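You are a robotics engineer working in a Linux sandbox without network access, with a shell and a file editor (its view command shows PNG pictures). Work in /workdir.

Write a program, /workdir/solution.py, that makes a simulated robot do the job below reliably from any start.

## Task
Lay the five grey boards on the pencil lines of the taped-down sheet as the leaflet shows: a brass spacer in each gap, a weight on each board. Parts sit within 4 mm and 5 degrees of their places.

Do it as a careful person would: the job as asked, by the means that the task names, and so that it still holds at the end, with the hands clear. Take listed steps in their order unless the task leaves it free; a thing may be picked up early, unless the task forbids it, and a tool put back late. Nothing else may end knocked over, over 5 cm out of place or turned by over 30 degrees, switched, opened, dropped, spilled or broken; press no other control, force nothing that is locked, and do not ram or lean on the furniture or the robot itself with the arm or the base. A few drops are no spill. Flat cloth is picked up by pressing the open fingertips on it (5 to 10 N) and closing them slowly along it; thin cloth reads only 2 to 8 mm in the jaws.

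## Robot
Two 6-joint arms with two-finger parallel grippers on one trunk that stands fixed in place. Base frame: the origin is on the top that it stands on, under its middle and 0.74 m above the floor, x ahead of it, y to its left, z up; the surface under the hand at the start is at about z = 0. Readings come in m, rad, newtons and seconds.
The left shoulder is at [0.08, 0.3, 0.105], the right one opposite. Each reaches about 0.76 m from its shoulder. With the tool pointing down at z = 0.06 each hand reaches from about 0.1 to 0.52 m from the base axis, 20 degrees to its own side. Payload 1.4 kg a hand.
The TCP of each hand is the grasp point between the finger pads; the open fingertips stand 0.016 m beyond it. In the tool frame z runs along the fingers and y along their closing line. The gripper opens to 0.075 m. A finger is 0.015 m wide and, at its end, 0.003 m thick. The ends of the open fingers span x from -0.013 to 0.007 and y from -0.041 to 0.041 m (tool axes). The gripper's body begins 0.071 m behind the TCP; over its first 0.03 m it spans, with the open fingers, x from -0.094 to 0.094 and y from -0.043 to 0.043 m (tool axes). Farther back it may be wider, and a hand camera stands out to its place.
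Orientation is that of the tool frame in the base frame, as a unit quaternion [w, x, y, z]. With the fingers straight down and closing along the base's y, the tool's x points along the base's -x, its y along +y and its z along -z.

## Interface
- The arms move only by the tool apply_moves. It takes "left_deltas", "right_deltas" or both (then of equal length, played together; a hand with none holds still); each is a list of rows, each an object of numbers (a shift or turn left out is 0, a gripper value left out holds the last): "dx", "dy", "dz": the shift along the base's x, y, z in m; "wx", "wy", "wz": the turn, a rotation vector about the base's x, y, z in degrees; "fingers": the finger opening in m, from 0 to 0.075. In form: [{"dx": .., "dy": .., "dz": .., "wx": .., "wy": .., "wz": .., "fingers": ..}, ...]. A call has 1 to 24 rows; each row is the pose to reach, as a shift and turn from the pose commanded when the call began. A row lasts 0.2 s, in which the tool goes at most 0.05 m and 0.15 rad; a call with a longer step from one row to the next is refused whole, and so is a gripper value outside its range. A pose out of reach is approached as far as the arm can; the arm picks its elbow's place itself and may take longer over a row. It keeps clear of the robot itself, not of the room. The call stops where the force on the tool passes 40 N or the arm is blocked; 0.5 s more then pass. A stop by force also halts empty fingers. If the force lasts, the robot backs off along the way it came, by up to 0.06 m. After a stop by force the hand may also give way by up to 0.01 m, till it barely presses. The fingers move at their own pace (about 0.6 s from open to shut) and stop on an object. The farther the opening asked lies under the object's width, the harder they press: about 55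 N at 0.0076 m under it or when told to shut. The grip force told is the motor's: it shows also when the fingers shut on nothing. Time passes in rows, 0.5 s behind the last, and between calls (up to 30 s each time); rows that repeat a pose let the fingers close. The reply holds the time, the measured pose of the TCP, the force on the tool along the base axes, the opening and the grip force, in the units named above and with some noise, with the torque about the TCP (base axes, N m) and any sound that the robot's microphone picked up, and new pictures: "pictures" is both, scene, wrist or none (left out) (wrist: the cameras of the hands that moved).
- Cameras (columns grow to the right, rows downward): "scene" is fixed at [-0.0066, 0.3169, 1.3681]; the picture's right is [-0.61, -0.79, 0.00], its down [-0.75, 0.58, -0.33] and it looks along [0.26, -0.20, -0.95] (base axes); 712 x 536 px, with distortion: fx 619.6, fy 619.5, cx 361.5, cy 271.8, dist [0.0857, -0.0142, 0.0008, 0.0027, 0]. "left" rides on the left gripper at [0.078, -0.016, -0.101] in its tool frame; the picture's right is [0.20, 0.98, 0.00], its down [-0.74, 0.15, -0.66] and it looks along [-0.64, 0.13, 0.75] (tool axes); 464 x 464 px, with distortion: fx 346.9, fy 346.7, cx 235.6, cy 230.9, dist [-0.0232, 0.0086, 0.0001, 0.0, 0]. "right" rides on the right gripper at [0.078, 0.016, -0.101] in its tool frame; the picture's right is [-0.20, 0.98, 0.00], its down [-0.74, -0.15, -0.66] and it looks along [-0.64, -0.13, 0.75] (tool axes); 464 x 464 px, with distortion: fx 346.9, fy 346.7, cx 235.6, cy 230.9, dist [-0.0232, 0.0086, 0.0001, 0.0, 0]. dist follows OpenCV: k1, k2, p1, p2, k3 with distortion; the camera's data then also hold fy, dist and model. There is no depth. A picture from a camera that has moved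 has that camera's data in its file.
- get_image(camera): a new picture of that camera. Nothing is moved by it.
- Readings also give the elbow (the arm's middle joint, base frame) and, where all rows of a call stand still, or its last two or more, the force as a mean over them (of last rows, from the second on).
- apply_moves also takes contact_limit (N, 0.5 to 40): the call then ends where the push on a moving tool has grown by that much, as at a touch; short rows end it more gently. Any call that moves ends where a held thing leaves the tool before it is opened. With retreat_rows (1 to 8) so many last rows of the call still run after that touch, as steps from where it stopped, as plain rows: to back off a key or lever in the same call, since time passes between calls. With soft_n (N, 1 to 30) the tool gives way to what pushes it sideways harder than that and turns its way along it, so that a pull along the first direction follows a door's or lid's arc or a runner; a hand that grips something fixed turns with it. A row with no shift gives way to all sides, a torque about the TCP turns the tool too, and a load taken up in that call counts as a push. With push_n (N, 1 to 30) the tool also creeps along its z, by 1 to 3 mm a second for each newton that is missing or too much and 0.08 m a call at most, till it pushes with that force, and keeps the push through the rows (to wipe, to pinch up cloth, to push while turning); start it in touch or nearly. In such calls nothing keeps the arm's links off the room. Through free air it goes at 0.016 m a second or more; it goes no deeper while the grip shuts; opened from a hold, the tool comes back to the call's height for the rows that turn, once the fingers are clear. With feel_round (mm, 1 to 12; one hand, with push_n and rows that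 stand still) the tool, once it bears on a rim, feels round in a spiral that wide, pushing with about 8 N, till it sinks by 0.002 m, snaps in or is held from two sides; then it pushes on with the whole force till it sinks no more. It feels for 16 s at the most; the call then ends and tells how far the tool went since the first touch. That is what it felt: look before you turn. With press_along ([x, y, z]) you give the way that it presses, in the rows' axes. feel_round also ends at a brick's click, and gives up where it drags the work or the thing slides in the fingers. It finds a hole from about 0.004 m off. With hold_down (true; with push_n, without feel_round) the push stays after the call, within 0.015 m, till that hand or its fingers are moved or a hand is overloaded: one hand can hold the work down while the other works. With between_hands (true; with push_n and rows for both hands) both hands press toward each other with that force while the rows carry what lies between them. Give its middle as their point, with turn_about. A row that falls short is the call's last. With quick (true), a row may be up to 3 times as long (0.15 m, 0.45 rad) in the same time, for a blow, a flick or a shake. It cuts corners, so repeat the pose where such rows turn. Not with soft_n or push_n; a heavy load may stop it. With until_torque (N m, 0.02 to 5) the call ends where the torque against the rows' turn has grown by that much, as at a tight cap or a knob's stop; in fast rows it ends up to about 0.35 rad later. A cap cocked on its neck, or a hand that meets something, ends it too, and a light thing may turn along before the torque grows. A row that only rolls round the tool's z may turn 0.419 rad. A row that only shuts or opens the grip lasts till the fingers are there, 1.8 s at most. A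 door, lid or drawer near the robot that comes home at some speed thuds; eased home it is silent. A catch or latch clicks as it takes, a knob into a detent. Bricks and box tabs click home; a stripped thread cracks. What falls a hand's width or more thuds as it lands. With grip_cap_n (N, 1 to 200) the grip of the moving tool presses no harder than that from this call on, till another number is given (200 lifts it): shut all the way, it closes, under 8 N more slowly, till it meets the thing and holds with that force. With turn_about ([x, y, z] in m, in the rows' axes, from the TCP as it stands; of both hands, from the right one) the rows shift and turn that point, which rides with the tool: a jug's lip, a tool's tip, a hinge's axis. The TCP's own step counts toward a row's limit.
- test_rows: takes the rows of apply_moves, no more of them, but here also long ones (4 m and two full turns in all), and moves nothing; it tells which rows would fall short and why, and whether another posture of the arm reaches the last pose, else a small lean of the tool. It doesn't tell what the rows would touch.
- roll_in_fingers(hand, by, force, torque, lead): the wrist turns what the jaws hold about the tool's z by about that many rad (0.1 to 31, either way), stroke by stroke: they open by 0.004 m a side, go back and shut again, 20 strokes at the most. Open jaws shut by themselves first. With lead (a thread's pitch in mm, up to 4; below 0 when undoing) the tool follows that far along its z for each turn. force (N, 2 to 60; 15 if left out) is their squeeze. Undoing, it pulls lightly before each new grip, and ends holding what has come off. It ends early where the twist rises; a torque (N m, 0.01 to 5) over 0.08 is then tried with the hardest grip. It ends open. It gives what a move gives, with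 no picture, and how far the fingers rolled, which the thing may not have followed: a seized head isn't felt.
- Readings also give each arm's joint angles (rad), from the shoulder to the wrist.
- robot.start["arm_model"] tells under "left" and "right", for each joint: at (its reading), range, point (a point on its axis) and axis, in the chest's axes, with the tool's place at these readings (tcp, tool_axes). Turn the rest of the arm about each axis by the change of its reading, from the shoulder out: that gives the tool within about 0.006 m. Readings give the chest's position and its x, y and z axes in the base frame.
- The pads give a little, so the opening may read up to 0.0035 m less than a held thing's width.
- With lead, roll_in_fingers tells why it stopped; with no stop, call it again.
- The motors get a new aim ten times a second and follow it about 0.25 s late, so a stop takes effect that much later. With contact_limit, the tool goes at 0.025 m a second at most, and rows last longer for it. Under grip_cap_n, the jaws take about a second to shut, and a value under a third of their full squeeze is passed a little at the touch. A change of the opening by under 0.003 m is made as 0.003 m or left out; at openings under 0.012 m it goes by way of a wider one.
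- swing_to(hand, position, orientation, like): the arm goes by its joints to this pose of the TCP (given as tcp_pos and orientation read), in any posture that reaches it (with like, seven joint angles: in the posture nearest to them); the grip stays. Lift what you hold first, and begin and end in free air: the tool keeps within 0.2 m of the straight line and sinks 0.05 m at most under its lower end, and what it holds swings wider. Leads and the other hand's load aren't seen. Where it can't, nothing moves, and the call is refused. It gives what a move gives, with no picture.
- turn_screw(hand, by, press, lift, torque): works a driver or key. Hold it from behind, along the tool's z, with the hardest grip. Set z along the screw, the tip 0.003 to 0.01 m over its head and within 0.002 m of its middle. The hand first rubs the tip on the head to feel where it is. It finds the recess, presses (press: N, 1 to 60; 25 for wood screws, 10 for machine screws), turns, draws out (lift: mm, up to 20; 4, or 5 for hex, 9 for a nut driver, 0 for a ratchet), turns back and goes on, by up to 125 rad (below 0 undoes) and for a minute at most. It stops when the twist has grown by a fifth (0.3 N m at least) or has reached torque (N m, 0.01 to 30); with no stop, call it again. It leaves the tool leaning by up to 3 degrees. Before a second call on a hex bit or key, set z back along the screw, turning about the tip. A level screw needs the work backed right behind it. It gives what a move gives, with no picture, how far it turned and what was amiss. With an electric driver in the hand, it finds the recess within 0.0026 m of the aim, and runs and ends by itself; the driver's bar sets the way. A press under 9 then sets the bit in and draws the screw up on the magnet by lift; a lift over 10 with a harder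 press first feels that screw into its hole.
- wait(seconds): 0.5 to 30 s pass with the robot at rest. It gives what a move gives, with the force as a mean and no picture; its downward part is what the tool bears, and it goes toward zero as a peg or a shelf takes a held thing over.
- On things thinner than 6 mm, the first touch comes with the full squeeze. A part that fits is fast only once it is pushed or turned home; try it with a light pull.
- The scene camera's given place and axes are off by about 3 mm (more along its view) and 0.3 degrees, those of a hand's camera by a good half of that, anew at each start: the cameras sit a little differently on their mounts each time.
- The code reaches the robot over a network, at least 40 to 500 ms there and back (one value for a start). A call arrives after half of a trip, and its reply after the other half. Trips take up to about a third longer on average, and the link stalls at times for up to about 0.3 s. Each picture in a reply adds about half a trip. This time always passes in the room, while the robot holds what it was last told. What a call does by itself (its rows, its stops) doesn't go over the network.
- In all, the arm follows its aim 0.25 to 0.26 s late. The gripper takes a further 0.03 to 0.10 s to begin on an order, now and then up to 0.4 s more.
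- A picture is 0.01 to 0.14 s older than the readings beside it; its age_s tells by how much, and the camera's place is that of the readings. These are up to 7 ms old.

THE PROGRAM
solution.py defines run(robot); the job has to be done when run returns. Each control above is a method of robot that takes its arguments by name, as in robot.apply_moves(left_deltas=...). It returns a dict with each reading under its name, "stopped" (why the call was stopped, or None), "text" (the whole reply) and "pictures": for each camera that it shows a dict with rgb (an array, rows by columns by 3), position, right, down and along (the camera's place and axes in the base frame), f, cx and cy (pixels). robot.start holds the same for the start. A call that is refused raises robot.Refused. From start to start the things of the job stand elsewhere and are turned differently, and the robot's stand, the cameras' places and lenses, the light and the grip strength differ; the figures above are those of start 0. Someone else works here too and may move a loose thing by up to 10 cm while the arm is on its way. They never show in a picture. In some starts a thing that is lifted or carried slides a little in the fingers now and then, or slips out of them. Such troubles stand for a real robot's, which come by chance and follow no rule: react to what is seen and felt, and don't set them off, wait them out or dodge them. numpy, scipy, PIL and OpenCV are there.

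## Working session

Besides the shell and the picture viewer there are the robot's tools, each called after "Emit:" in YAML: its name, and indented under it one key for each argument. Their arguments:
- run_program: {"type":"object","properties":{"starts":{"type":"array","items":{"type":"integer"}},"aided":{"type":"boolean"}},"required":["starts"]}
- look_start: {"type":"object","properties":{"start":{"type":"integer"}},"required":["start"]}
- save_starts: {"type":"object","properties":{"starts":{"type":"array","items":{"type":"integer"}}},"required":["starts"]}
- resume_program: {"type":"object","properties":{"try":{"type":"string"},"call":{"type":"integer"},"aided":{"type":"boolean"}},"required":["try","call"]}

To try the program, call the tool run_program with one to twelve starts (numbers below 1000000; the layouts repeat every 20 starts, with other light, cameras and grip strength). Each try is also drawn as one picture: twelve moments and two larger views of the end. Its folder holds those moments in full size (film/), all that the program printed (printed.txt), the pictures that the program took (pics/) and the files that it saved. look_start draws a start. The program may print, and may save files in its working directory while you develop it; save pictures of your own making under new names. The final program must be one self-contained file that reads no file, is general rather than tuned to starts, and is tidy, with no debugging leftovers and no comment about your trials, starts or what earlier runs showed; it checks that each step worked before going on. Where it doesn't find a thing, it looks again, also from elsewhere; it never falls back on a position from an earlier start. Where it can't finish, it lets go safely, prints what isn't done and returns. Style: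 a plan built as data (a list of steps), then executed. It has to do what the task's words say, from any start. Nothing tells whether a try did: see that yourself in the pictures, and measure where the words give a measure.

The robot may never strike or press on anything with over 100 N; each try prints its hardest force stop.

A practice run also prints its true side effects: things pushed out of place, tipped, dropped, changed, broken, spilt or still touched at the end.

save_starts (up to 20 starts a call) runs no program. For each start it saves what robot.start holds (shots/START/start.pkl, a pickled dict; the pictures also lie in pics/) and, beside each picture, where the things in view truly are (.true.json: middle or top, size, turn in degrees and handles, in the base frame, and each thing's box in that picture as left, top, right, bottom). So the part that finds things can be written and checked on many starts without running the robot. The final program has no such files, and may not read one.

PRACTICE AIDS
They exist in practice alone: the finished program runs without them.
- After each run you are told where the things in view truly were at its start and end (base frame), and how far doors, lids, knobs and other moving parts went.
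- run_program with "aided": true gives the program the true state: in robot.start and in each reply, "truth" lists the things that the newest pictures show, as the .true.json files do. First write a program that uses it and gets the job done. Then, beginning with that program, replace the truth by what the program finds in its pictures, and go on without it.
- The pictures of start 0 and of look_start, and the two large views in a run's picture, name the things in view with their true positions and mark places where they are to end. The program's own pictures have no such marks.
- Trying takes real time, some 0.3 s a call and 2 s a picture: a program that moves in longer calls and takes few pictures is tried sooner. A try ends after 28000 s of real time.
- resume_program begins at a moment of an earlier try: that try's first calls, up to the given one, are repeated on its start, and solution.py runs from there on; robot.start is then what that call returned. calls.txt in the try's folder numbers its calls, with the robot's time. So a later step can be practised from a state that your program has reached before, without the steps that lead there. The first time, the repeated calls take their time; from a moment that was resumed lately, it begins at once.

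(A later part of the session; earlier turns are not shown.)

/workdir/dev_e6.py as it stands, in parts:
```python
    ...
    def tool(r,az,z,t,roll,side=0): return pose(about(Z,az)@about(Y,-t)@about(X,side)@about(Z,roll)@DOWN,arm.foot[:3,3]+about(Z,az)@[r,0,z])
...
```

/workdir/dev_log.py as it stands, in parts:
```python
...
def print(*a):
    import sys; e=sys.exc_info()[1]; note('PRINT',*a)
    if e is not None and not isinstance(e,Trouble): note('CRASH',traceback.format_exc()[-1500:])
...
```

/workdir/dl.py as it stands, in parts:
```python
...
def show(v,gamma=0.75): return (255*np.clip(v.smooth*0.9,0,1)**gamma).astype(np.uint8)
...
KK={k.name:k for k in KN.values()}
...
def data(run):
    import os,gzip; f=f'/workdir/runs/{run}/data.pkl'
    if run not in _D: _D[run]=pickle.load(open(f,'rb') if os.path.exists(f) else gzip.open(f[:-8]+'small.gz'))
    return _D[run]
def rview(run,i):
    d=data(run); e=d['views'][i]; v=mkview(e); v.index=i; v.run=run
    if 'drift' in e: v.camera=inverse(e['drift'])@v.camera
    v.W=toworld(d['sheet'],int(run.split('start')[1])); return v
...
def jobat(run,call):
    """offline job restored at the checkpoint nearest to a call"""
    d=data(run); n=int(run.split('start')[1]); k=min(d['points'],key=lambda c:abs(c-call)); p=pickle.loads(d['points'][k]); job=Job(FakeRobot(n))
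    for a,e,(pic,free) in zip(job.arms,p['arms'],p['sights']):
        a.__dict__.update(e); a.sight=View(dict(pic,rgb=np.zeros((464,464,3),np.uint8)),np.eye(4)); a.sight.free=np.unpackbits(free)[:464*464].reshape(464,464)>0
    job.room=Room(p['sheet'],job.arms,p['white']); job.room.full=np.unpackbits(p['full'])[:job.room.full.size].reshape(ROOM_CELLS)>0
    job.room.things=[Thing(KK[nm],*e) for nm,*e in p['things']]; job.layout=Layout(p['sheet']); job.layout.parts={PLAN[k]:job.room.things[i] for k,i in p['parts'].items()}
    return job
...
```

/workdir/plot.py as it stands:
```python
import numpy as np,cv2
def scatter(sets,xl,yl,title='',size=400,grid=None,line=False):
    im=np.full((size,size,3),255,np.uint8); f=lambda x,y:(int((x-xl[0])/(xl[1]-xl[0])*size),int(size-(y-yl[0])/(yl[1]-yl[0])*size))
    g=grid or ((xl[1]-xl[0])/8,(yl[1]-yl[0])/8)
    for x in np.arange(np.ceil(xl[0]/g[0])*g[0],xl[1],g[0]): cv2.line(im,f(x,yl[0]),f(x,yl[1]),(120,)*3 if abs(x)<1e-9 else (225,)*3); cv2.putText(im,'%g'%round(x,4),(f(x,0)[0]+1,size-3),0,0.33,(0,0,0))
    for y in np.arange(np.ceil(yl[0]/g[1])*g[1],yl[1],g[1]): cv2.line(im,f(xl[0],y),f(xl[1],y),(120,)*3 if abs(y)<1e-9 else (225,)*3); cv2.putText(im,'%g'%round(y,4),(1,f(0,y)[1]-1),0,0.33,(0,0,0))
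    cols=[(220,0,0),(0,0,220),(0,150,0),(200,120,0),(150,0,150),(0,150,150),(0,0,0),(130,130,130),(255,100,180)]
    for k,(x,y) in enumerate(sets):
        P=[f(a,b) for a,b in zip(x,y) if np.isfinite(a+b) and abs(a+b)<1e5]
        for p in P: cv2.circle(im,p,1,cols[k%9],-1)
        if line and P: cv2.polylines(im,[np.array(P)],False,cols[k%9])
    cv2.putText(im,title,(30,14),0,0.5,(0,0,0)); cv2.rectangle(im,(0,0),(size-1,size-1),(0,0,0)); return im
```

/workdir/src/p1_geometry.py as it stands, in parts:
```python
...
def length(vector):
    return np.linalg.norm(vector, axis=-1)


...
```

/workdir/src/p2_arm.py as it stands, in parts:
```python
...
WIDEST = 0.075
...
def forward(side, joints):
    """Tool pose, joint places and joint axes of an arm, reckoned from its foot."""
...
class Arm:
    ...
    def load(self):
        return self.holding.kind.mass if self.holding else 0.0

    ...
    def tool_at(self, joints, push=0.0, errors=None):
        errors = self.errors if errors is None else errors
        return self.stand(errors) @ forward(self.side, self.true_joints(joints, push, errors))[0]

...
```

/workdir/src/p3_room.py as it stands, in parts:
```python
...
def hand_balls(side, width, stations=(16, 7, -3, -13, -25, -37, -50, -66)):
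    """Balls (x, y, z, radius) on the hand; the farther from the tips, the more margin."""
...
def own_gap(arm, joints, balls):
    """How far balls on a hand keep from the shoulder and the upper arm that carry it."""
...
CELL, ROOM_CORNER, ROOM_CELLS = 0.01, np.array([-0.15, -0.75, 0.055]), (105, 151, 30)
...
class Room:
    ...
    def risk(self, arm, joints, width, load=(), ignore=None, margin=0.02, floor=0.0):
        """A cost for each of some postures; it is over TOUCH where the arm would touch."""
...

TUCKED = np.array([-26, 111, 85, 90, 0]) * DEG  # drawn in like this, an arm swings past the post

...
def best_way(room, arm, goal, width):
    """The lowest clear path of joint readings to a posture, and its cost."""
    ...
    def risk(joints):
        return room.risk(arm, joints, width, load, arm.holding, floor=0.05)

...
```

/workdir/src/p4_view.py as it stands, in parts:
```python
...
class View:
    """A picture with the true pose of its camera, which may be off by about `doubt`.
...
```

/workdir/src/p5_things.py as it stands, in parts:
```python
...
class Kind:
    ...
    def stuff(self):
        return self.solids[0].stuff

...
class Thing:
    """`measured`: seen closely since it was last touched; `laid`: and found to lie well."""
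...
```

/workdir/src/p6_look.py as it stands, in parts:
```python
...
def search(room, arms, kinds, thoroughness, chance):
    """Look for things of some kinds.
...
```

View /workdir/v/a.png

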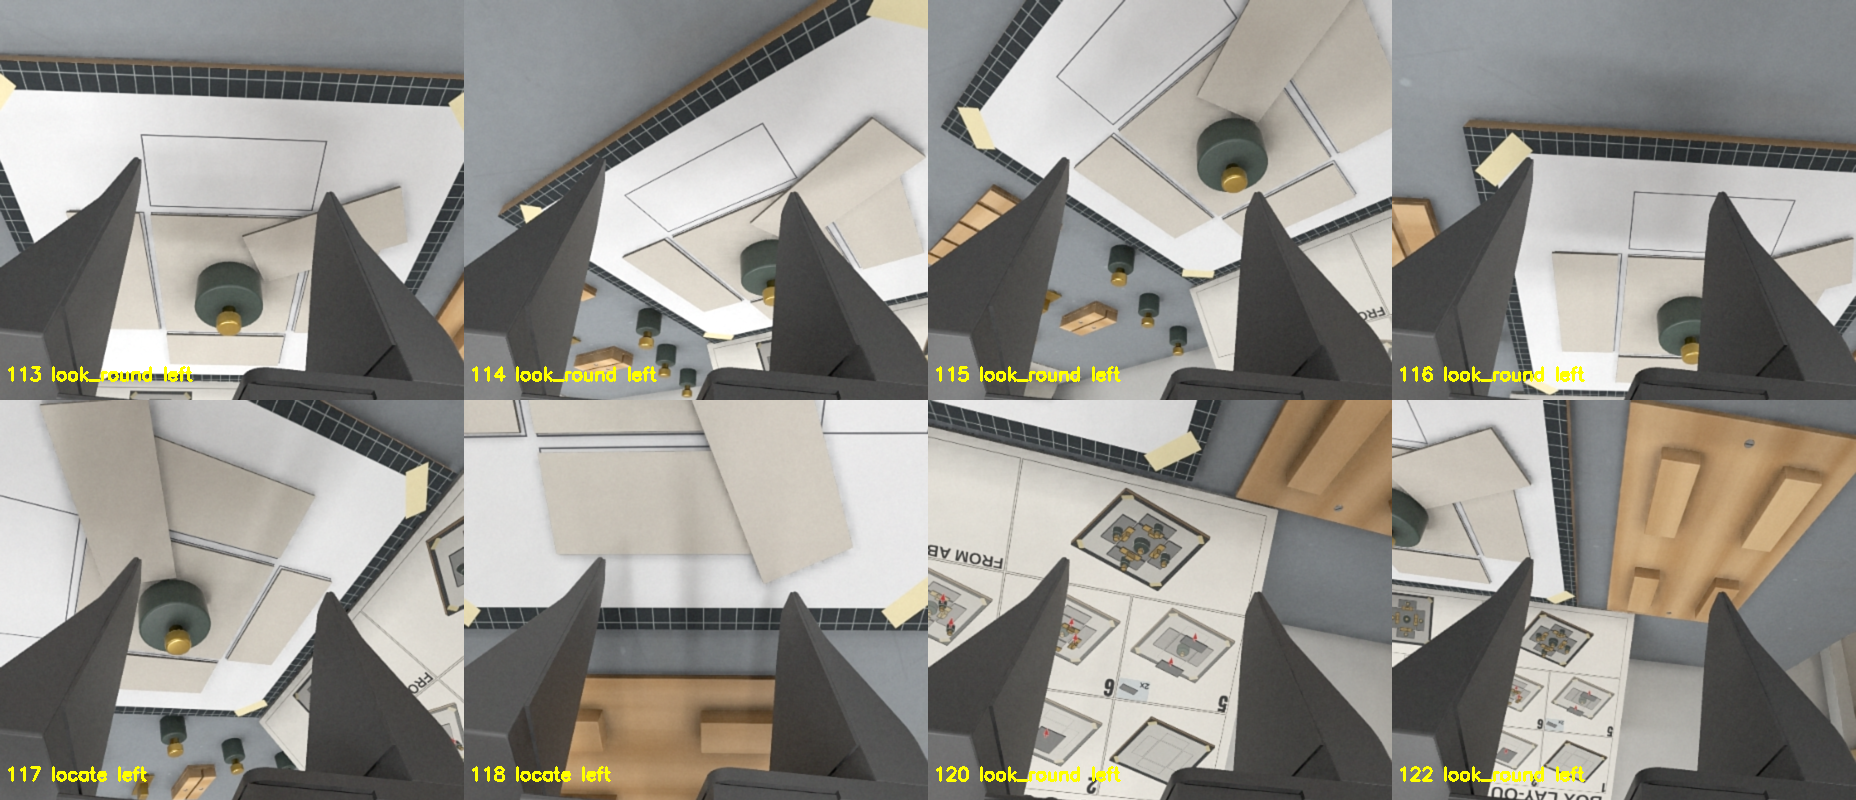

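```bash
cd /workdir && cat src/p7_plan.py; sed -n 1,80p src/p3_room.py
```

```text
# ---------------------------------------------------------------- choosing how to move a thing

APPROACH, LIFT, RELAY_COST = 0.028, 0.022, 12
TIP_HALF_WIDTH = 7.2 * MM


@dataclass(eq=False)
class Grip:
    """A tool pose in a thing's frame, the width between the pads and the opening to come with."""
    tool: np.ndarray
    width: float
    opening: float
    cost: float


def from_above(point, lowest, yaw, pitch):
    """A tool pose aimed at a point, with the fingertips reaching down to a given height."""
    rotation = about(Z, yaw * DEG) @ about(Y, -pitch * DEG) @ DOWN
    tips = grid(FINGER[0, 3:], [0], FINGER[0, :1]) @ rotation[2]
    ahead = rotation[:, 2]
    return pose(rotation, point + ahead * (lowest - point[2] - tips.min()) / ahead[2])


def side_grips(kind, point, width, lowest, yaw=90, cost=6):
    """Grips for a thing that lies on its side; at a yaw of 0 they close along its height."""
    rest = kind.rests[-1]
    return [Grip(inverse(rest) @ from_above(carried(rest, point), lowest, way, pitch), width,
                 min(width + 0.022, WIDEST), cost + (pitch / 25) ** 2)
            for way in (yaw, yaw + 180) for pitch in range(-45, 46, 15)]


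def weight_grips(kind):
    by_knob = [Grip(from_above(0.04 * Z, 0.03, 0, pitch), 0.018, 0.04, (pitch / 25) ** 2)
               for pitch in (-45, -30, -15, 0, 10, 20, 30, 38, 45, 50, 55, 60)]
    diameter = kind.solids[0].size[0]
    return (by_knob + side_grips(kind, 0.016 * Z, diameter, 0.006)
            + side_grips(kind, 0.022 * Z, 0.0435, diameter / 2 - 0.008, 0, 25))


def spacer_grips():
    ways = [(0, 0.012, 0.04, 0), (0, 0.012, 0.028, 3), (90, 0.026, 0.048, 6)]
    lowest = {pitch: np.interp(pitch, [35, 52], [0.008, 0.013])
              for pitch in (-40, -28, -18, -9, 0, 9, 18, 28, 36, 43, 48, 52)}
    square = [Grip(from_above(0.018 * Z, low, yaw, pitch), width, opening, cost + (pitch / 25) ** 2)
              for yaw, width, opening, cost in ways for pitch, low in lowest.items()]
    askew = [Grip(from_above(0.018 * Z, lowest[pitch], yaw, pitch), 0.02, 0.048,
                  20 + 20 * abs(np.sin(2 * yaw * DEG)))
             for yaw in (-75, -60, -45, -30, -15, 15, 30, 45, 60, 75) for pitch in (43, 48, 52)]
    by_handle = side_grips(SPACER, 0.0175 * Z, 0.026, 0.002)
    by_plate = [grip for end in (-X, X)
                for grip in side_grips(SPACER, 0.028 * end + 0.003 * Z, 0.004, 0.007, 0, 25)]
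    return square + askew + by_handle + by_plate


def edge_grips():
    return [Grip(from_above(along * X, -0.005, 0, pitch), WALL_HEIGHT, 0.066,
                 (pitch / 15) ** 2 + (along / 0.015) ** 2)
            for along in (-0.03, -0.015, 0, 0.015, 0.03) for pitch in range(-30, 41, 10)]


def face_grips():
    ways = grid(np.linspace(-0.048, 0.048, 5), range(-50, 51, 10), (-7, -4, 0, 4, 7))
    return [Grip(pose(about(Z, lean * DEG) @ about(X, (90 + askew) * DEG),
                      [along, FLOOR_SIZE[1] / 2 - 0.003, 0]),
                 BOARD, 0.04, (lean / 25) ** 2 + (along / 0.02) ** 2 + askew ** 2 / 4)
            for along, lean, askew in ways]


def pushing_grips(kind, outward):
    """Both fingertips on the ground, touching the edge of a flat board that faces some way.

    They stand nearly upright, for slanting fingers would ride up on the board.
    """
    half, span = np.abs([outward, np.cross(outward, Z)]) @ kind.solids[0].size * [0.5, 1]
    opening, grips = min(span - 0.014, WIDEST), []
    for flip, pitch in ((0, 0), (0, 7), (0, 14), (0, 20), (180, 0), (180, 4)):
        tool = from_above(0 * X, -BOARD / 2, np.arctan2(outward[1], outward[0]) / DEG + flip, pitch)
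        tip = carried(tool, FINGER[0, 0] * Z)
        grips.append(Grip(shift((half + TIP_HALF_WIDTH - tip @ outward) * outward) @ tool,
                          opening, opening, (pitch / 12) ** 2 + flip / 60))
    return grips


def fitting(kind, grips):
    """The grips in which the open hand is clear of the thing itself."""
    def away(grip):
        points = carried(grip.tool, hand_balls(1, grip.opening, np.arange(16, -66, -1))[:, :3])
        return min(solid.distance(points).min() for solid in kind.solids)

    return [grip for grip in grips if away(grip) > 0.002]


GRIPS = {kind: fitting(kind, grips) for kind, grips in [
    (LARGE_WEIGHT, weight_grips(LARGE_WEIGHT)), (SMALL_WEIGHT, weight_grips(SMALL_WEIGHT)),
    (SPACER, spacer_grips()), (LONG_WALL, edge_grips()), (SHORT_WALL, edge_grips()),
    (FLOOR, face_grips())]}


def access(room, arm, tools, openings, thing):
    """What it costs an arm to come in to tool poses and to rise from them."""
    tips = fingertips(tools, 0.05)
    lifts = np.clip((room.ground(tips) + 0.003 - tips[..., 2]).max(-1), 0, 0.006)
    if thing.kind.stuff == "card":
        lifts = 0.008 * (tools[..., 2, 3] < 0.08)
    tools = shift(np.multiply.outer(lifts, Z)) @ tools
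    inner, outer, upper = (arm.solve(frames) for frames in
                           (tools, tools @ shift(0, 0, -0.018), shift(0, 0, LIFT) @ tools))
    slack = np.min([inner[1], outer[1], upper[1]], axis=0)
    costs, openings = np.full(slack.shape, np.inf), np.broadcast_to(openings, slack.shape)
    for opening in np.unique(openings[slack > 0.015]):
        chosen = (slack > 0.015) & (openings == opening)
        risks = [room.risk(arm, joints[chosen], opening, ignore=thing)
                 for joints, _ in (inner, outer)]
        costs[chosen] = np.maximum(*risks) + 0.3 / slack[chosen]
    return np.where(costs < TOUCH, costs, np.inf)


def grip_costs(room, arm, thing, frames, grips, letting_go=False):
    """For each pose of a thing and each grip, the least cost and the tool pose that has it."""
    frames = np.asarray(frames)[:, None] @ thing.kind.symmetries
    tools = frames[:, :, None] @ [grip.tool for grip in grips]
    if letting_go:
        openings = [release_opening(thing.kind, grip.width) for grip in grips]
        costs = access(room, arm, tools, openings, thing)
    else:
        costs = access(room, arm, tools, [g.opening for g in grips], thing)
        costs += [g.cost for g in grips]
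    best = costs.argmin(1)[:, None]
    return costs.min(1), np.take_along_axis(tools, best[..., None, None], 1)[:, 0]


def release_opening(kind, width):
    return min(width + (0.005 if kind.stuff == "card" else 0.01), WIDEST)


def set_downs(kind, goal, exact=True):
    """Poses in which a thing may be let go so that it comes to lie at a goal, with their costs.

    The floor board is set on one edge; what is only parked may rock upright by itself.
    """
    if kind is FLOOR:
        rims = [goal[:3, :3] @ (way * [*FLOOR_SIZE, 0]) / 2 for way in (X, Y, -X, -Y)]
        tilts = [(rim, angle) for rim in rims for angle in (24, 30)]
    elif kind is SPACER and not exact and goal[2, 2] > 0.9:
        tilts = [(goal[:3, 1] * sign * 0.006, angle) for sign, angle in ((1, 0), (1, 25), (-1, 25))]
    else:
        return goal[None], np.zeros(1)
    frames = [turned(goal, goal[:3, 3] + rim, about(unit(np.cross(Z, rim)), angle * DEG))
              for rim, angle in tilts]
    return np.array(frames), np.array([angle / 4 for _, angle in tilts])


def drop_costs(room, arm, thing, goal, grips, exact=True):
    frames, extra = set_downs(thing.kind, goal, exact)
    return (grip_costs(room, arm, thing, frames, grips, True)[0] + extra[:, None]).min(0)


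def relay_spots(room, thing, lying):
    """Free places on the corners of the sheet, where a thing can be parked and taken anew."""
    yaws = range(0, 360, 45) if lying else range(0, 180, 30 if thing.kind is SPACER else 180)
    corners = shift(grid([-0.108, 0.108], [-0.105, 0.105], [0]))
    spots = corners[:, None] @ pose(about(Z, np.array(yaws) * DEG))
    others = [other.middle for other in room.things if other is not thing and not other.laid]
    return [spot @ thing.kind.rests[-lying] for spot in room.sheet @ spots.reshape(-1, 4, 4)
            if all(length(middle - spot[:3, 3]) > 0.075 for middle in others)]


@dataclass
class Move:
    """Which arm takes which thing how, and where it puts it; `final` unless it is only parked."""
    cost: float
    arm: Arm
    thing: Thing
    grip: Grip
    tool: np.ndarray
    goal: np.ndarray
    final: bool

    def __lt__(self, other):
        return self.cost < other.cost


def best_move(room, arms, things, goal, whim):
    """The easiest way to bring one of some like things to a goal, or nearer to it.

    `whim(arm, grips)` gives further costs, so that what went wrong is not tried again and again.
    """
    model, moves = things[0], []
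    grips = GRIPS[model.kind]
    picks = {(arm, thing): grip_costs(room, arm, thing, [thing.pose], grips)
             for arm in arms for thing in things}
    to_go = {arm: np.full(len(grips), np.inf) for arm in arms}

    def offer(target, further):
        for arm in arms:
            drops = drop_costs(room, arm, model, target, grips, target is goal) + further
            to_go[arm] = np.minimum(to_go[arm], drops)
            for thing in things:
                costs, tools = picks[arm, thing]
                total = costs[0] + drops + whim(arm, grips)
                best = total.argmin()
                moves.append(Move(total[best], arm, thing, grips[best], tools[0, best],
                                  target, target is goal))

    offer(goal, 0)
    easiest_pick = min(costs.min() for costs, _ in picks.values())
    ideal = easiest_pick + min(costs.min() for costs in to_go.values())
    for lying, bearable in ((0, ideal + RELAY_COST), (1, 80)):
        if model.kind.stuff != "card" and ideal < np.inf and min(moves).cost > bearable:
            spots = relay_spots(room, model, lying)
            onward = RELAY_COST + np.min([grip_costs(room, arm, model, spots, grips)[0] + to_go[arm]
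                                          for arm in arms], axis=(0, 2))
            for index in np.argsort(onward):
                if easiest_pick + onward[index] + 1 < min(moves).cost:
                    offer(spots[index], onward[index])
    if min(moves).cost == np.inf:
        raise Trouble(f"no way was found to move a {model.kind.name}")
    return min(moves)


# ---------------------------------------------------------------- shapes

@dataclass
class Solid:
    """An upright box or cylinder in a thing's frame; `size` is x, y (or diameter) and height."""
    size: tuple
    bottom: float = 0.0
    round: bool = False
    stuff: str = ""
    bevel: float = 0.0

    @cached_property
    def corners(self):
        x, y, height = self.size
        ring = (about(Z, np.arange(24) * 15 * DEG) @ X * x / 2 if self.round
                else grid([-x / 2, x / 2], [-y / 2, y / 2], [0]))
        return np.vstack([ring + self.bottom * Z, ring + (self.bottom + height) * Z])

    @cached_property
    def kernel(self):
        """The corners of what is left when the surface is taken off as deep as the bevel."""
        size = np.array(self.size) - 2 * self.bevel
        return Solid(size, self.bottom + self.bevel, self.round).corners

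    def distance(self, points):
        beyond = np.abs(points - (self.bottom + self.size[2] / 2) * Z) - np.array(self.size) / 2
        if self.round:
            beyond[..., :2] = (length(points[..., :2]) - self.size[0] / 2)[..., None] - [0, 1]
        return length(np.maximum(beyond, 0)) + np.minimum(beyond.max(-1), 0)


# Cross-sections of a finger: tool z, inner and outer face (from the pad), back and front edge.
FINGER = np.array([[16, 0, 3.2, -7.5, 6.5], [-13, 0.5, 8.5, -25, 6.5],
                   [-50, 3, 27, -68, 6], [-66, 4, 28, -88, 6]]) * MM
# Balls round the rest of the left hand, which the right one mirrors: tool x, y, z and radius.
HAND_BALLS = np.vstack([
    grid([-0.079, -0.056, -0.032, -0.009], np.linspace(-0.035, 0.035, 4), [-0.083], [0.016]),
    grid([-0.044], [0], [-0.115, -0.145, -0.175], [0.036]),
    [[0.02, 0, -0.112, 0.02], [0.05, -0.008, -0.112, 0.02], [0.083, -0.018, -0.108, 0.024]]])


def fingertips(tool, width):
    """The corners of the two fingertips."""
    outer = width / 2 + FINGER[0, 2]
    return carried(tool, grid(FINGER[0, 3:], [-outer, outer], FINGER[0, :1]))


def finger_hulls(width):
    """Corners of convex pieces that make up the two fingers."""
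    for sign in (-1, 1):
        sections = [grid([back, front], sign * (width / 2 + np.array([inner, outer])), [z])
                    for z, inner, outer, back, front in FINGER]
        yield from (np.vstack(pair) for pair in zip(sections, sections[1:]))


def hand_balls(side, width, stations=(16, 7, -3, -13, -25, -37, -50, -66)):
    """Balls (x, y, z, radius) on the hand; the farther from the tips, the more margin."""
    balls = [HAND_BALLS * [1, side, 1, 1]]
    for z in np.array(stations) * MM:
        inner, outer, back, front = (np.interp(-z, -FINGER[:, 0], c) for c in FINGER.T[1:])
        across = np.linspace(back, front, int((front - back) / 0.016) + 2)
        faces = width / 2 + np.array([inner, outer])
        balls.append(grid(across, np.r_[-faces, faces], [z], [0.04 * (FINGER[0, 0] - z)]))
    return np.vstack(balls)


def own_gap(arm, joints, balls):
    """How far balls on a hand keep from the shoulder and the upper arm that carry it."""
    tools, places, _ = forward(arm.side, joints)
    points, shoulder, elbow = carried(tools, balls[:, :3]), places[:, None, 1], places[:, None, 2]
    away = np.minimum(from_segment(points, shoulder, elbow) - 0.032,
                      length(points - shoulder) - 0.045)
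    return (away - balls[:, 3]).min(1)


def balls_on(hulls):
    """Points (x, y, z, 0) on the corners of hulls and midway between them."""
    corners = [hull[::len(hull) // 16 + 1] for hull in hulls]
    points = np.vstack([(hull[:, None] + hull)[np.triu_indices(len(hull))] / 2 for hull in corners])
    cells = np.unique(np.rint(points / 0.012), axis=0, return_index=True)[1]
```

```bash
cd /workdir && cat > t119.py <<'E'
from dl import *
run='029_start171'; d=data(run); job=jobat(run,320); room=job.room; a=job.arms[1]
for k in (0,-1):
    e=d['noway'][k]; room.full=np.unpackbits(e['full'])[:room.full.size].reshape(ROOM_CELLS)>0; room.__dict__.pop('depth',None); room.things=[Thing(KK[n],p,l) for n,p,l in e['things']]
    a.joints=a.aim=e['joints']; a.tool=a.tool_at(a.joints); print(np.degrees(e['joints']),np.degrees(e['goal']),a.tool[:3,3],best_way(room,a,e['goal'],WIDEST)[0])
    S=np.linspace(e['joints'],e['goal'],25); print(room.risk(a,S,WIDEST,floor=.05).round()); print((own_gap(a,S,hand_balls(a.side,WIDEST))*1e3).round())
    j=e['joints'] if k else e['goal']; S=np.linspace(j,[j[0],*TUCKED],15); print(room.risk(a,S,WIDEST,floor=.05).round(),(own_gap(a,S,hand_balls(a.side,WIDEST))*1e3).round())
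E
python t119.py | sed 's/  */ /g'
```

```text
[ 5.02 41.63 46.31 66.9 118.42 46.23] [135.53 -16.13 106.23 75.4 110.73 56.52] [ 0.57 -0.3 0.15] 1071.5441959150892
[ 0. 0. 0. 0. 0. 0. 0. 0. 0. 0. 0. 0. 0. 1031. 1083. 1087. 1084. 1097. 1160. 1135. 1103. 1076. 16. 0. 0.]
[203. 203. 202. 202. 202. 201. 201. 200. 200. 200. 199. 199. 198. 198. 198. 197. 192. 186. 179. 173. 165. 158. 150. 141. 132.]
[0. 0. 0. 0. 0. 0. 0. 0. 0. 0. 0. 0. 0. 0. 0.] [132. 130. 128. 124. 114. 105. 95. 86. 78. 69. 62. 54. 48. 42. 37.]
[138.6 -19.75 116.83 83.35 127.09 92.32] [-75. -23.24 98.9 79.34 90. -0. ] [-0.04 -0.13 0.15] 1070.4809247795217
[ 0. 2. 1038. 1029. 1080. 1080. 8. 0. 0. 0. 0. 0. 0. 0. 0. 0. 0. 0. 0. 0. 0. 0. 0. 0. 0.]
[ 81. 84. 86. 88. 91. 93. 96. 98. 101. 103. 106. 109. 112. 111. 106. 102. 97. 93. 89. 85. 81. 78. 76. 74. 74.]
[0. 0. 2. 5. 6. 1. 0. 3. 0. 0. 0. 0. 0. 0. 0.] [81. 81. 80. 80. 78. 77. 76. 76. 76. 75. 66. 57. 49. 42. 37.]
```

```bash
cd /workdir && cat >> t119.py <<'E'
print()
for a in job.arms:
  for T in ([-26,111,85,90,0],[-32,115,84,90,0],[-34,120,84,90,0],[-36,118,84,90,0],[-36,112,84,90,0],[-40,120,84,90,0],[-40,112,84,90,0],[-44,120,84,90,0]):
    S=np.radians([[j,*T] for j in range(0,171,5)]); t=forward(a.side,S[0]); print(T,room.risk(a,S,WIDEST,floor=.05)[[0]].round(),room.risk(a,S,WIDEST,floor=.05).max().round(),(own_gap(a,S,hand_balls(a.side,WIDEST))[0]*1e3).round(),t[1][4]*1e3,t[0][:3,3]*1e3)
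E
python t119.py | sed 's/  */ /g' | tail -16
```

```text
[-26, 111, 85, 90, 0] [0.] 1033.0 37.0 [155.96 0. 350.53] [141.5 0. 179.12]
[-32, 115, 84, 90, 0] [6.] 6.0 30.0 [132.61 0. 346.19] [127.15 0. 174.26]
[-34, 120, 84, 90, 0] [17.] 17.0 19.0 [125.44 0. 327.93] [110.99 0. 156.52]
[-36, 118, 84, 90, 0] [14.] 14.0 23.0 [116.99 0. 340.29] [114.53 0. 168.29]
[-36, 112, 84, 90, 0] [8.] 8.0 37.0 [113.34 0. 366.53] [128.87 0. 195.21]
[-40, 120, 84, 90, 0] [22.] 22.0 19.0 [101.56 0. 337.73] [105.1 0. 165.75]
[-40, 112, 84, 90, 0] [12.] 12.0 37.0 [ 94.87 0. 372.41] [122.31 0. 202.59]
[-44, 120, 84, 90, 0] [25.] 25.0 19.0 [ 85.13 0. 342.86] [100.66 0. 171.54]
[-26, 111, 85, 90, 0] [0.] 1028.0 37.0 [155.96 0. 350.53] [141.5 0. 179.12]
[-32, 115, 84, 90, 0] [4.] 4.0 30.0 [132.61 0. 346.19] [127.15 0. 174.26]
[-34, 120, 84, 90, 0] [15.] 15.0 19.0 [125.44 0. 327.93] [110.99 0. 156.52]
[-36, 118, 84, 90, 0] [12.] 12.0 23.0 [116.99 0. 340.29] [114.53 0. 168.29]
[-36, 112, 84, 90, 0] [6.] 6.0 37.0 [113.34 0. 366.53] [128.87 0. 195.21]
[-40, 120, 84, 90, 0] [20.] 20.0 19.0 [101.56 0. 337.73] [105.1 0. 165.75]
[-40, 112, 84, 90, 0] [10.] 10.0 37.0 [ 94.87 0. 372.41] [122.31 0. 202.59]
[-44, 120, 84, 90, 0] [23.] 23.0 19.0 [ 85.13 0. 342.86] [100.66 0. 171.54]
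```

```bash
cd /workdir && sed -i 's/TUCKED = np.array(\[-26, 111, 85, 90, 0\])/TUCKED = np.array([-32, 114, 84, 90, 0])/' src/p3_room.py && cat > t120.py <<'E'
import glob,re,collections
N=collections.Counter(); seen=set()
for f in sorted(glob.glob('runs/*/events.txt')):
    mv=None;k=0
    for l in open(f):
        if 'MOVE' in l: mv=l
        if 'picked' in l and mv: N[' '.join(mv.split()[3:5]).split(' [')[0]]+=1; pk=l; k+=1
        if 'STOP' in l and 'left the tool' in l: print(f[5:17],'pick',k,mv[18:].strip()[:48],'| calls after',int(l.split()[0])-int(pk.split()[0]),'s',int(l.split()[1])-int(pk.split()[1]),re.search(r'row \d+',l)[0])
print(N)
E
python t120.py; for r in 162 165 166 178; do python ev.py 029_start$r 0 2000 60 | grep '!\|NOWAY' | cut -c1-420; done
```

```text
019_start105 pick 11 spacer [376.3 200.3 18.3] left cost 5 tilt 43 w  | calls after 1 s 2 row 4
019_start105 pick 12 spacer [159.7 -170.0 5.7] right cost 7 tilt 43 w | calls after 1 s 2 row 5
019_start105 pick 15 small weight [116.8 5.2 11.6] left cost 2 tilt 0 | calls after 1 s 2 row 6
024_start146 pick 2 large weight [521.5 -156.2 12.2] right cost 4 ti | calls after 1 s 2 row 3
024_start148 pick 3 long wall [469.8 385.9 21.3] left cost 11 tilt 1 | calls after 2 s 9 row 4
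024_start155 pick 1 floor board [523.3 -300.5 61.0] right cost 25 ti | calls after 1 s 3 row 8
024_start159 pick 4 short wall [325.2 499.5 21.4] left cost 12 tilt  | calls after 22 s 50 row 6
029_start166 pick 7 spacer [303.1 -201.5 5.4] right cost 4 tilt 28 w | calls after 1 s 2 row 3
029_start171 pick 6 short wall [314.7 587.3 21.7] left cost 11 tilt  | calls after 1 s 3 row 13
029_start173 pick 14 small weight [394.2 -177.6 12.2] right cost 3 ti | calls after 1 s 0 row 1
Counter({'spacer': 206, 'small weight': 147, 'long wall': 82, 'short wall': 79, 'floor board': 47, 'large weight': 43})
704 REVIEW stock14 flagged 7 10 11 13 l218(.83,2mm,1°) => 0.17 [-0.1 -0.9 0.1] [-0.1 0.1 0.1] l220(.89,1mm,2°) => 0.29 [1.1 0.0 -0.5] [-0.6 0.2 0.0] l222(.92,1mm,1°) => 0.49 [0.4 -0.5 -0.2] [-1.2 0.1 0.6] l224(.92,0mm,0°) => 0.56 [0.6 -0.8 0.5] [4.5 -0.5 0.5] !PRINT All steps are done. END 226 views
515 spN: Lc111t46w20> l154(.63,4mm,6°) w11.2 !the spacer cannot be set down as it is held stock14
545 spN: Lc79t48w12 l161(.70,3mm,1°) w11.5 p163(.48,2mm,3°) !the spacer cannot be set down as it is held stock14 l168(.91,3mm,2°) => 1.60 [6.2 -1.1 0.3] [0.9 -0.8 0.1]
813 REVIEW stock14 flagged 10 l249(.85,1mm,4°) => 0.50 [-0.5 -0.2 -0.0] [-2.4 1.7 0.1] !PRINT All steps are done. END 251 views
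401 spF: Rc4t28w12 l138(.90,2mm,1°) w11.7 <411 STOP stopped in row 3 (right hand): the held thing left the > !the right arm stopped short (stopped in row 3 (right hand): the held t stock14
634 REVIEW stock14 flagged 13 l204(.84,0mm,3°) => 0.45 [0.3 0.3 0.0] [3.6 0.6 -0.3] !PRINT All steps are done. END 206 views
354 spR: Lc25t43w26 l115(.13,11mm,37°) !the spacer is not where it was thought to be stock14
459 spN: Lc6t49w12 l143(.40,3mm,7°) !the spacer is not where it was thought to be stock14 l149(.78,3mm,2°) => 1.22 [0.9 4.4 0.2] [-0.3 0.0 -1.3]
659 REVIEW stock14 flagged 8 10 l208(.81,1mm,1°) => 0.60 [-0.6 1.2 0.4] [0.5 -0.1 0.3] l210(.84,0mm,1°) => 0.31 [-1.2 -0.3 0.6] [0.2 0.4 0.5] !PRINT All steps are done. END 212 views
```

```bash
cd /workdir && cat > t121.py <<'E'
from dl import *
ims=[]
for run,i in (('029_start171',114),('029_start171',115),('029_start171',117),('029_start174',76)):
    v=rview(run,i); row=[]
    for sg,k,th in((.8,7,.025),(.8,7,.04)):
        s=cv2.GaussianBlur(v.shade,(0,0),sg); seam=cv2.morphologyEx(s,cv2.MORPH_BLACKHAT,cv2.getStructuringElement(cv2.MORPH_ELLIPSE,(k,k)))
        im=show(v); im[v.stuff['card']&(seam>th)]=(255,0,0); row.append(im[:300])
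    print(np.percentile(seam[ndimage.binary_erosion(v.stuff['card'],iterations=6)],[50,90,99])*100); ims.append(np.vstack(row))
cv2.imwrite('v/a.png',np.hstack(ims)[...,::-1])
import os
R=[]
for n in sorted(int(x) for x in os.listdir('shots')):
    s=pickle.load(open(f'shots/{n}/start.pkl','rb'))
    for c in('left','right'):
        v=View(s['pictures'][c],np.eye(4)); g=cv2.GaussianBlur(v.shade,(0,0),.8); seam=cv2.morphologyEx(g,cv2.MORPH_BLACKHAT,cv2.getStructuringElement(cv2.MORPH_ELLIPSE,(7,7)))
        m=(v.shade>-.9)&(v.shade<-.1); raw=v.picture['rgb'].mean(2); gr=length(np.dstack(np.gradient(raw))); g2=length(np.dstack(np.gradient(cv2.GaussianBlur(raw,(0,0),2))))
        R.append([n,c=='left',np.percentile(seam[m],50)*100,np.percentile(gr,99.7)/np.percentile(g2,99.7)])
R=np.array(R); print(np.percentile(R[:,2:],[0,10,50,90,100],axis=0).T); print('noisy',R[np.argsort(-R[:,2])[:6]].tolist()); print('blurred',R[np.argsort(R[:,3])[:6]].round(2).tolist())
E
python t121.py | sed 's/\([0-9]\.[0-9][0-9]\)[0-9]*/\1/g'
```

```text
[0.11 0.7  7.06]
[0.13 0.84 6.64]
[0.12 0.82 9.32]
[0.19 1.   1.79]
[[0.   0.   0.   0.1  0.22]
 [1.72 1.93 2.25 2.7  3.37]]
noisy [[225.0, 1.0, 0.22, 2.57], [227.0, 1.0, 0.20, 2.15], [246.0, 0.0, 0.20, 2.24], [272.0, 1.0, 0.19, 2.56], [219.0, 1.0, 0.19, 2.06], [245.0, 1.0, 0.18, 2.30]]
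blurred [[260.0, 1.0, 0.16, 1.72], [249.0, 0.0, 0.07, 1.73], [243.0, 0.0, 0.0, 1.76], [232.0, 1.0, 0.0, 1.76], [245.0, 0.0, 0.0, 1.82], [13.0, 0.0, 0.0, 1.82]]
```

```bash
cd /workdir && ls && wc -l src/*.py && cat mk.sh && free -m && ls -d 0*_start* runs/* 2>/dev/null | tail -30
```

```text
base.py
cal0.py
dev_e10.py
dev_e5.py
dev_e6.py
dev_e7.py
dev_e8.py
dev_e9.py
dev_log.py
dev_r.py
dev_x.py
dl.py
e1.py
e2.py
e3.py
e4.py
e5.py
e6.py
e7.py
e8.py
e9.py
ed.py
ev.py
lib0.py
mk.sh
o1.txt
o2.txt
old
p.out
pics
plot.py
res.py
runs
self.pkl
sh.py
shots
solution.py
src
start0
sweep.pkl
t1.py
t10.py
t100.py
t101.py
t102.py
t103.py
t104.py
t105.py
t106.py
t107.py
t108.py
t109.py
t11.py
t110.py
t111.py
t112.py
t113.py
t114.py
t115.py
t116.py
t117.py
t118.py
t119.py
t12.py
t120.py
t121.py
t13.py
t14.py
t15.py
t16.py
t17.py
t18.py
t19.py
t2.py
t20.py
t21.py
t22.py
t23.py
t24.py
t25.py
t26.py
t27.py
t28.py
t29.py
t3.py
t30.py
t31.py
t32.py
t33.py
t34.py
t35.py
t36.py
t37.py
t4.py
t40.py
t41.py
t42.py
t43.py
t44.py
t45.py
t46.py
t47.py
t48.py
t49.py
t5.py
t50.py
t51.py
t52.py
t53.py
t54.py
t55.py
t56.py
t57.py
t58.py
t59.py
t6.py
t60.py
t61.py
t62.py
t63.py
t64.py
t65.py
t66.py
t67.py
t68.py
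t69.py
t7.py
t70.py
t71.py
t72.py
t73.py
t74.py
t75.py
t76.py
t77.py
t78.py
t79.py
t8.py
t80.py
t81.py
t82.py
t83.py
t84.py
t85.py
t86.py
t87.py
t88.py
t89.py
t9.py
t90.py
t91.py
t92.py
t93.py
t94.py
t95.py
t96.py
t97.py
v
vf.py
vis0.py
   113 src/p1_geometry.py
   274 src/p2_arm.py
   242 src/p3_room.py
   295 src/p4_view.py
   341 src/p5_things.py
   212 src/p6_look.py
   220 src/p7_plan.py
   211 src/p8_handle.py
   310 src/p9_job.py
  2218 total
#!/bin/bash
cat src/p*.py "$@" > solution.py
               total        used        free      shared  buff/cache   available
Mem:            3984         344        3030          13         839        3640
Swap:              0           0           0
runs/022_start0
runs/023_start140
runs/024_start141
runs/024_start143
runs/024_start146
runs/024_start148
runs/024_start149
runs/024_start150
runs/024_start152
runs/024_start154
runs/024_start155
runs/024_start156
runs/024_start157
runs/024_start159
runs/025_start150
runs/026_start149
runs/027_start0
runs/028_start149
runs/029_start160
runs/029_start162
runs/029_start164
runs/029_start165
runs/029_start166
runs/029_start167
runs/029_start169
runs/029_start170
runs/029_start171
runs/029_start173
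runs/029_start174
runs/029_start178
```

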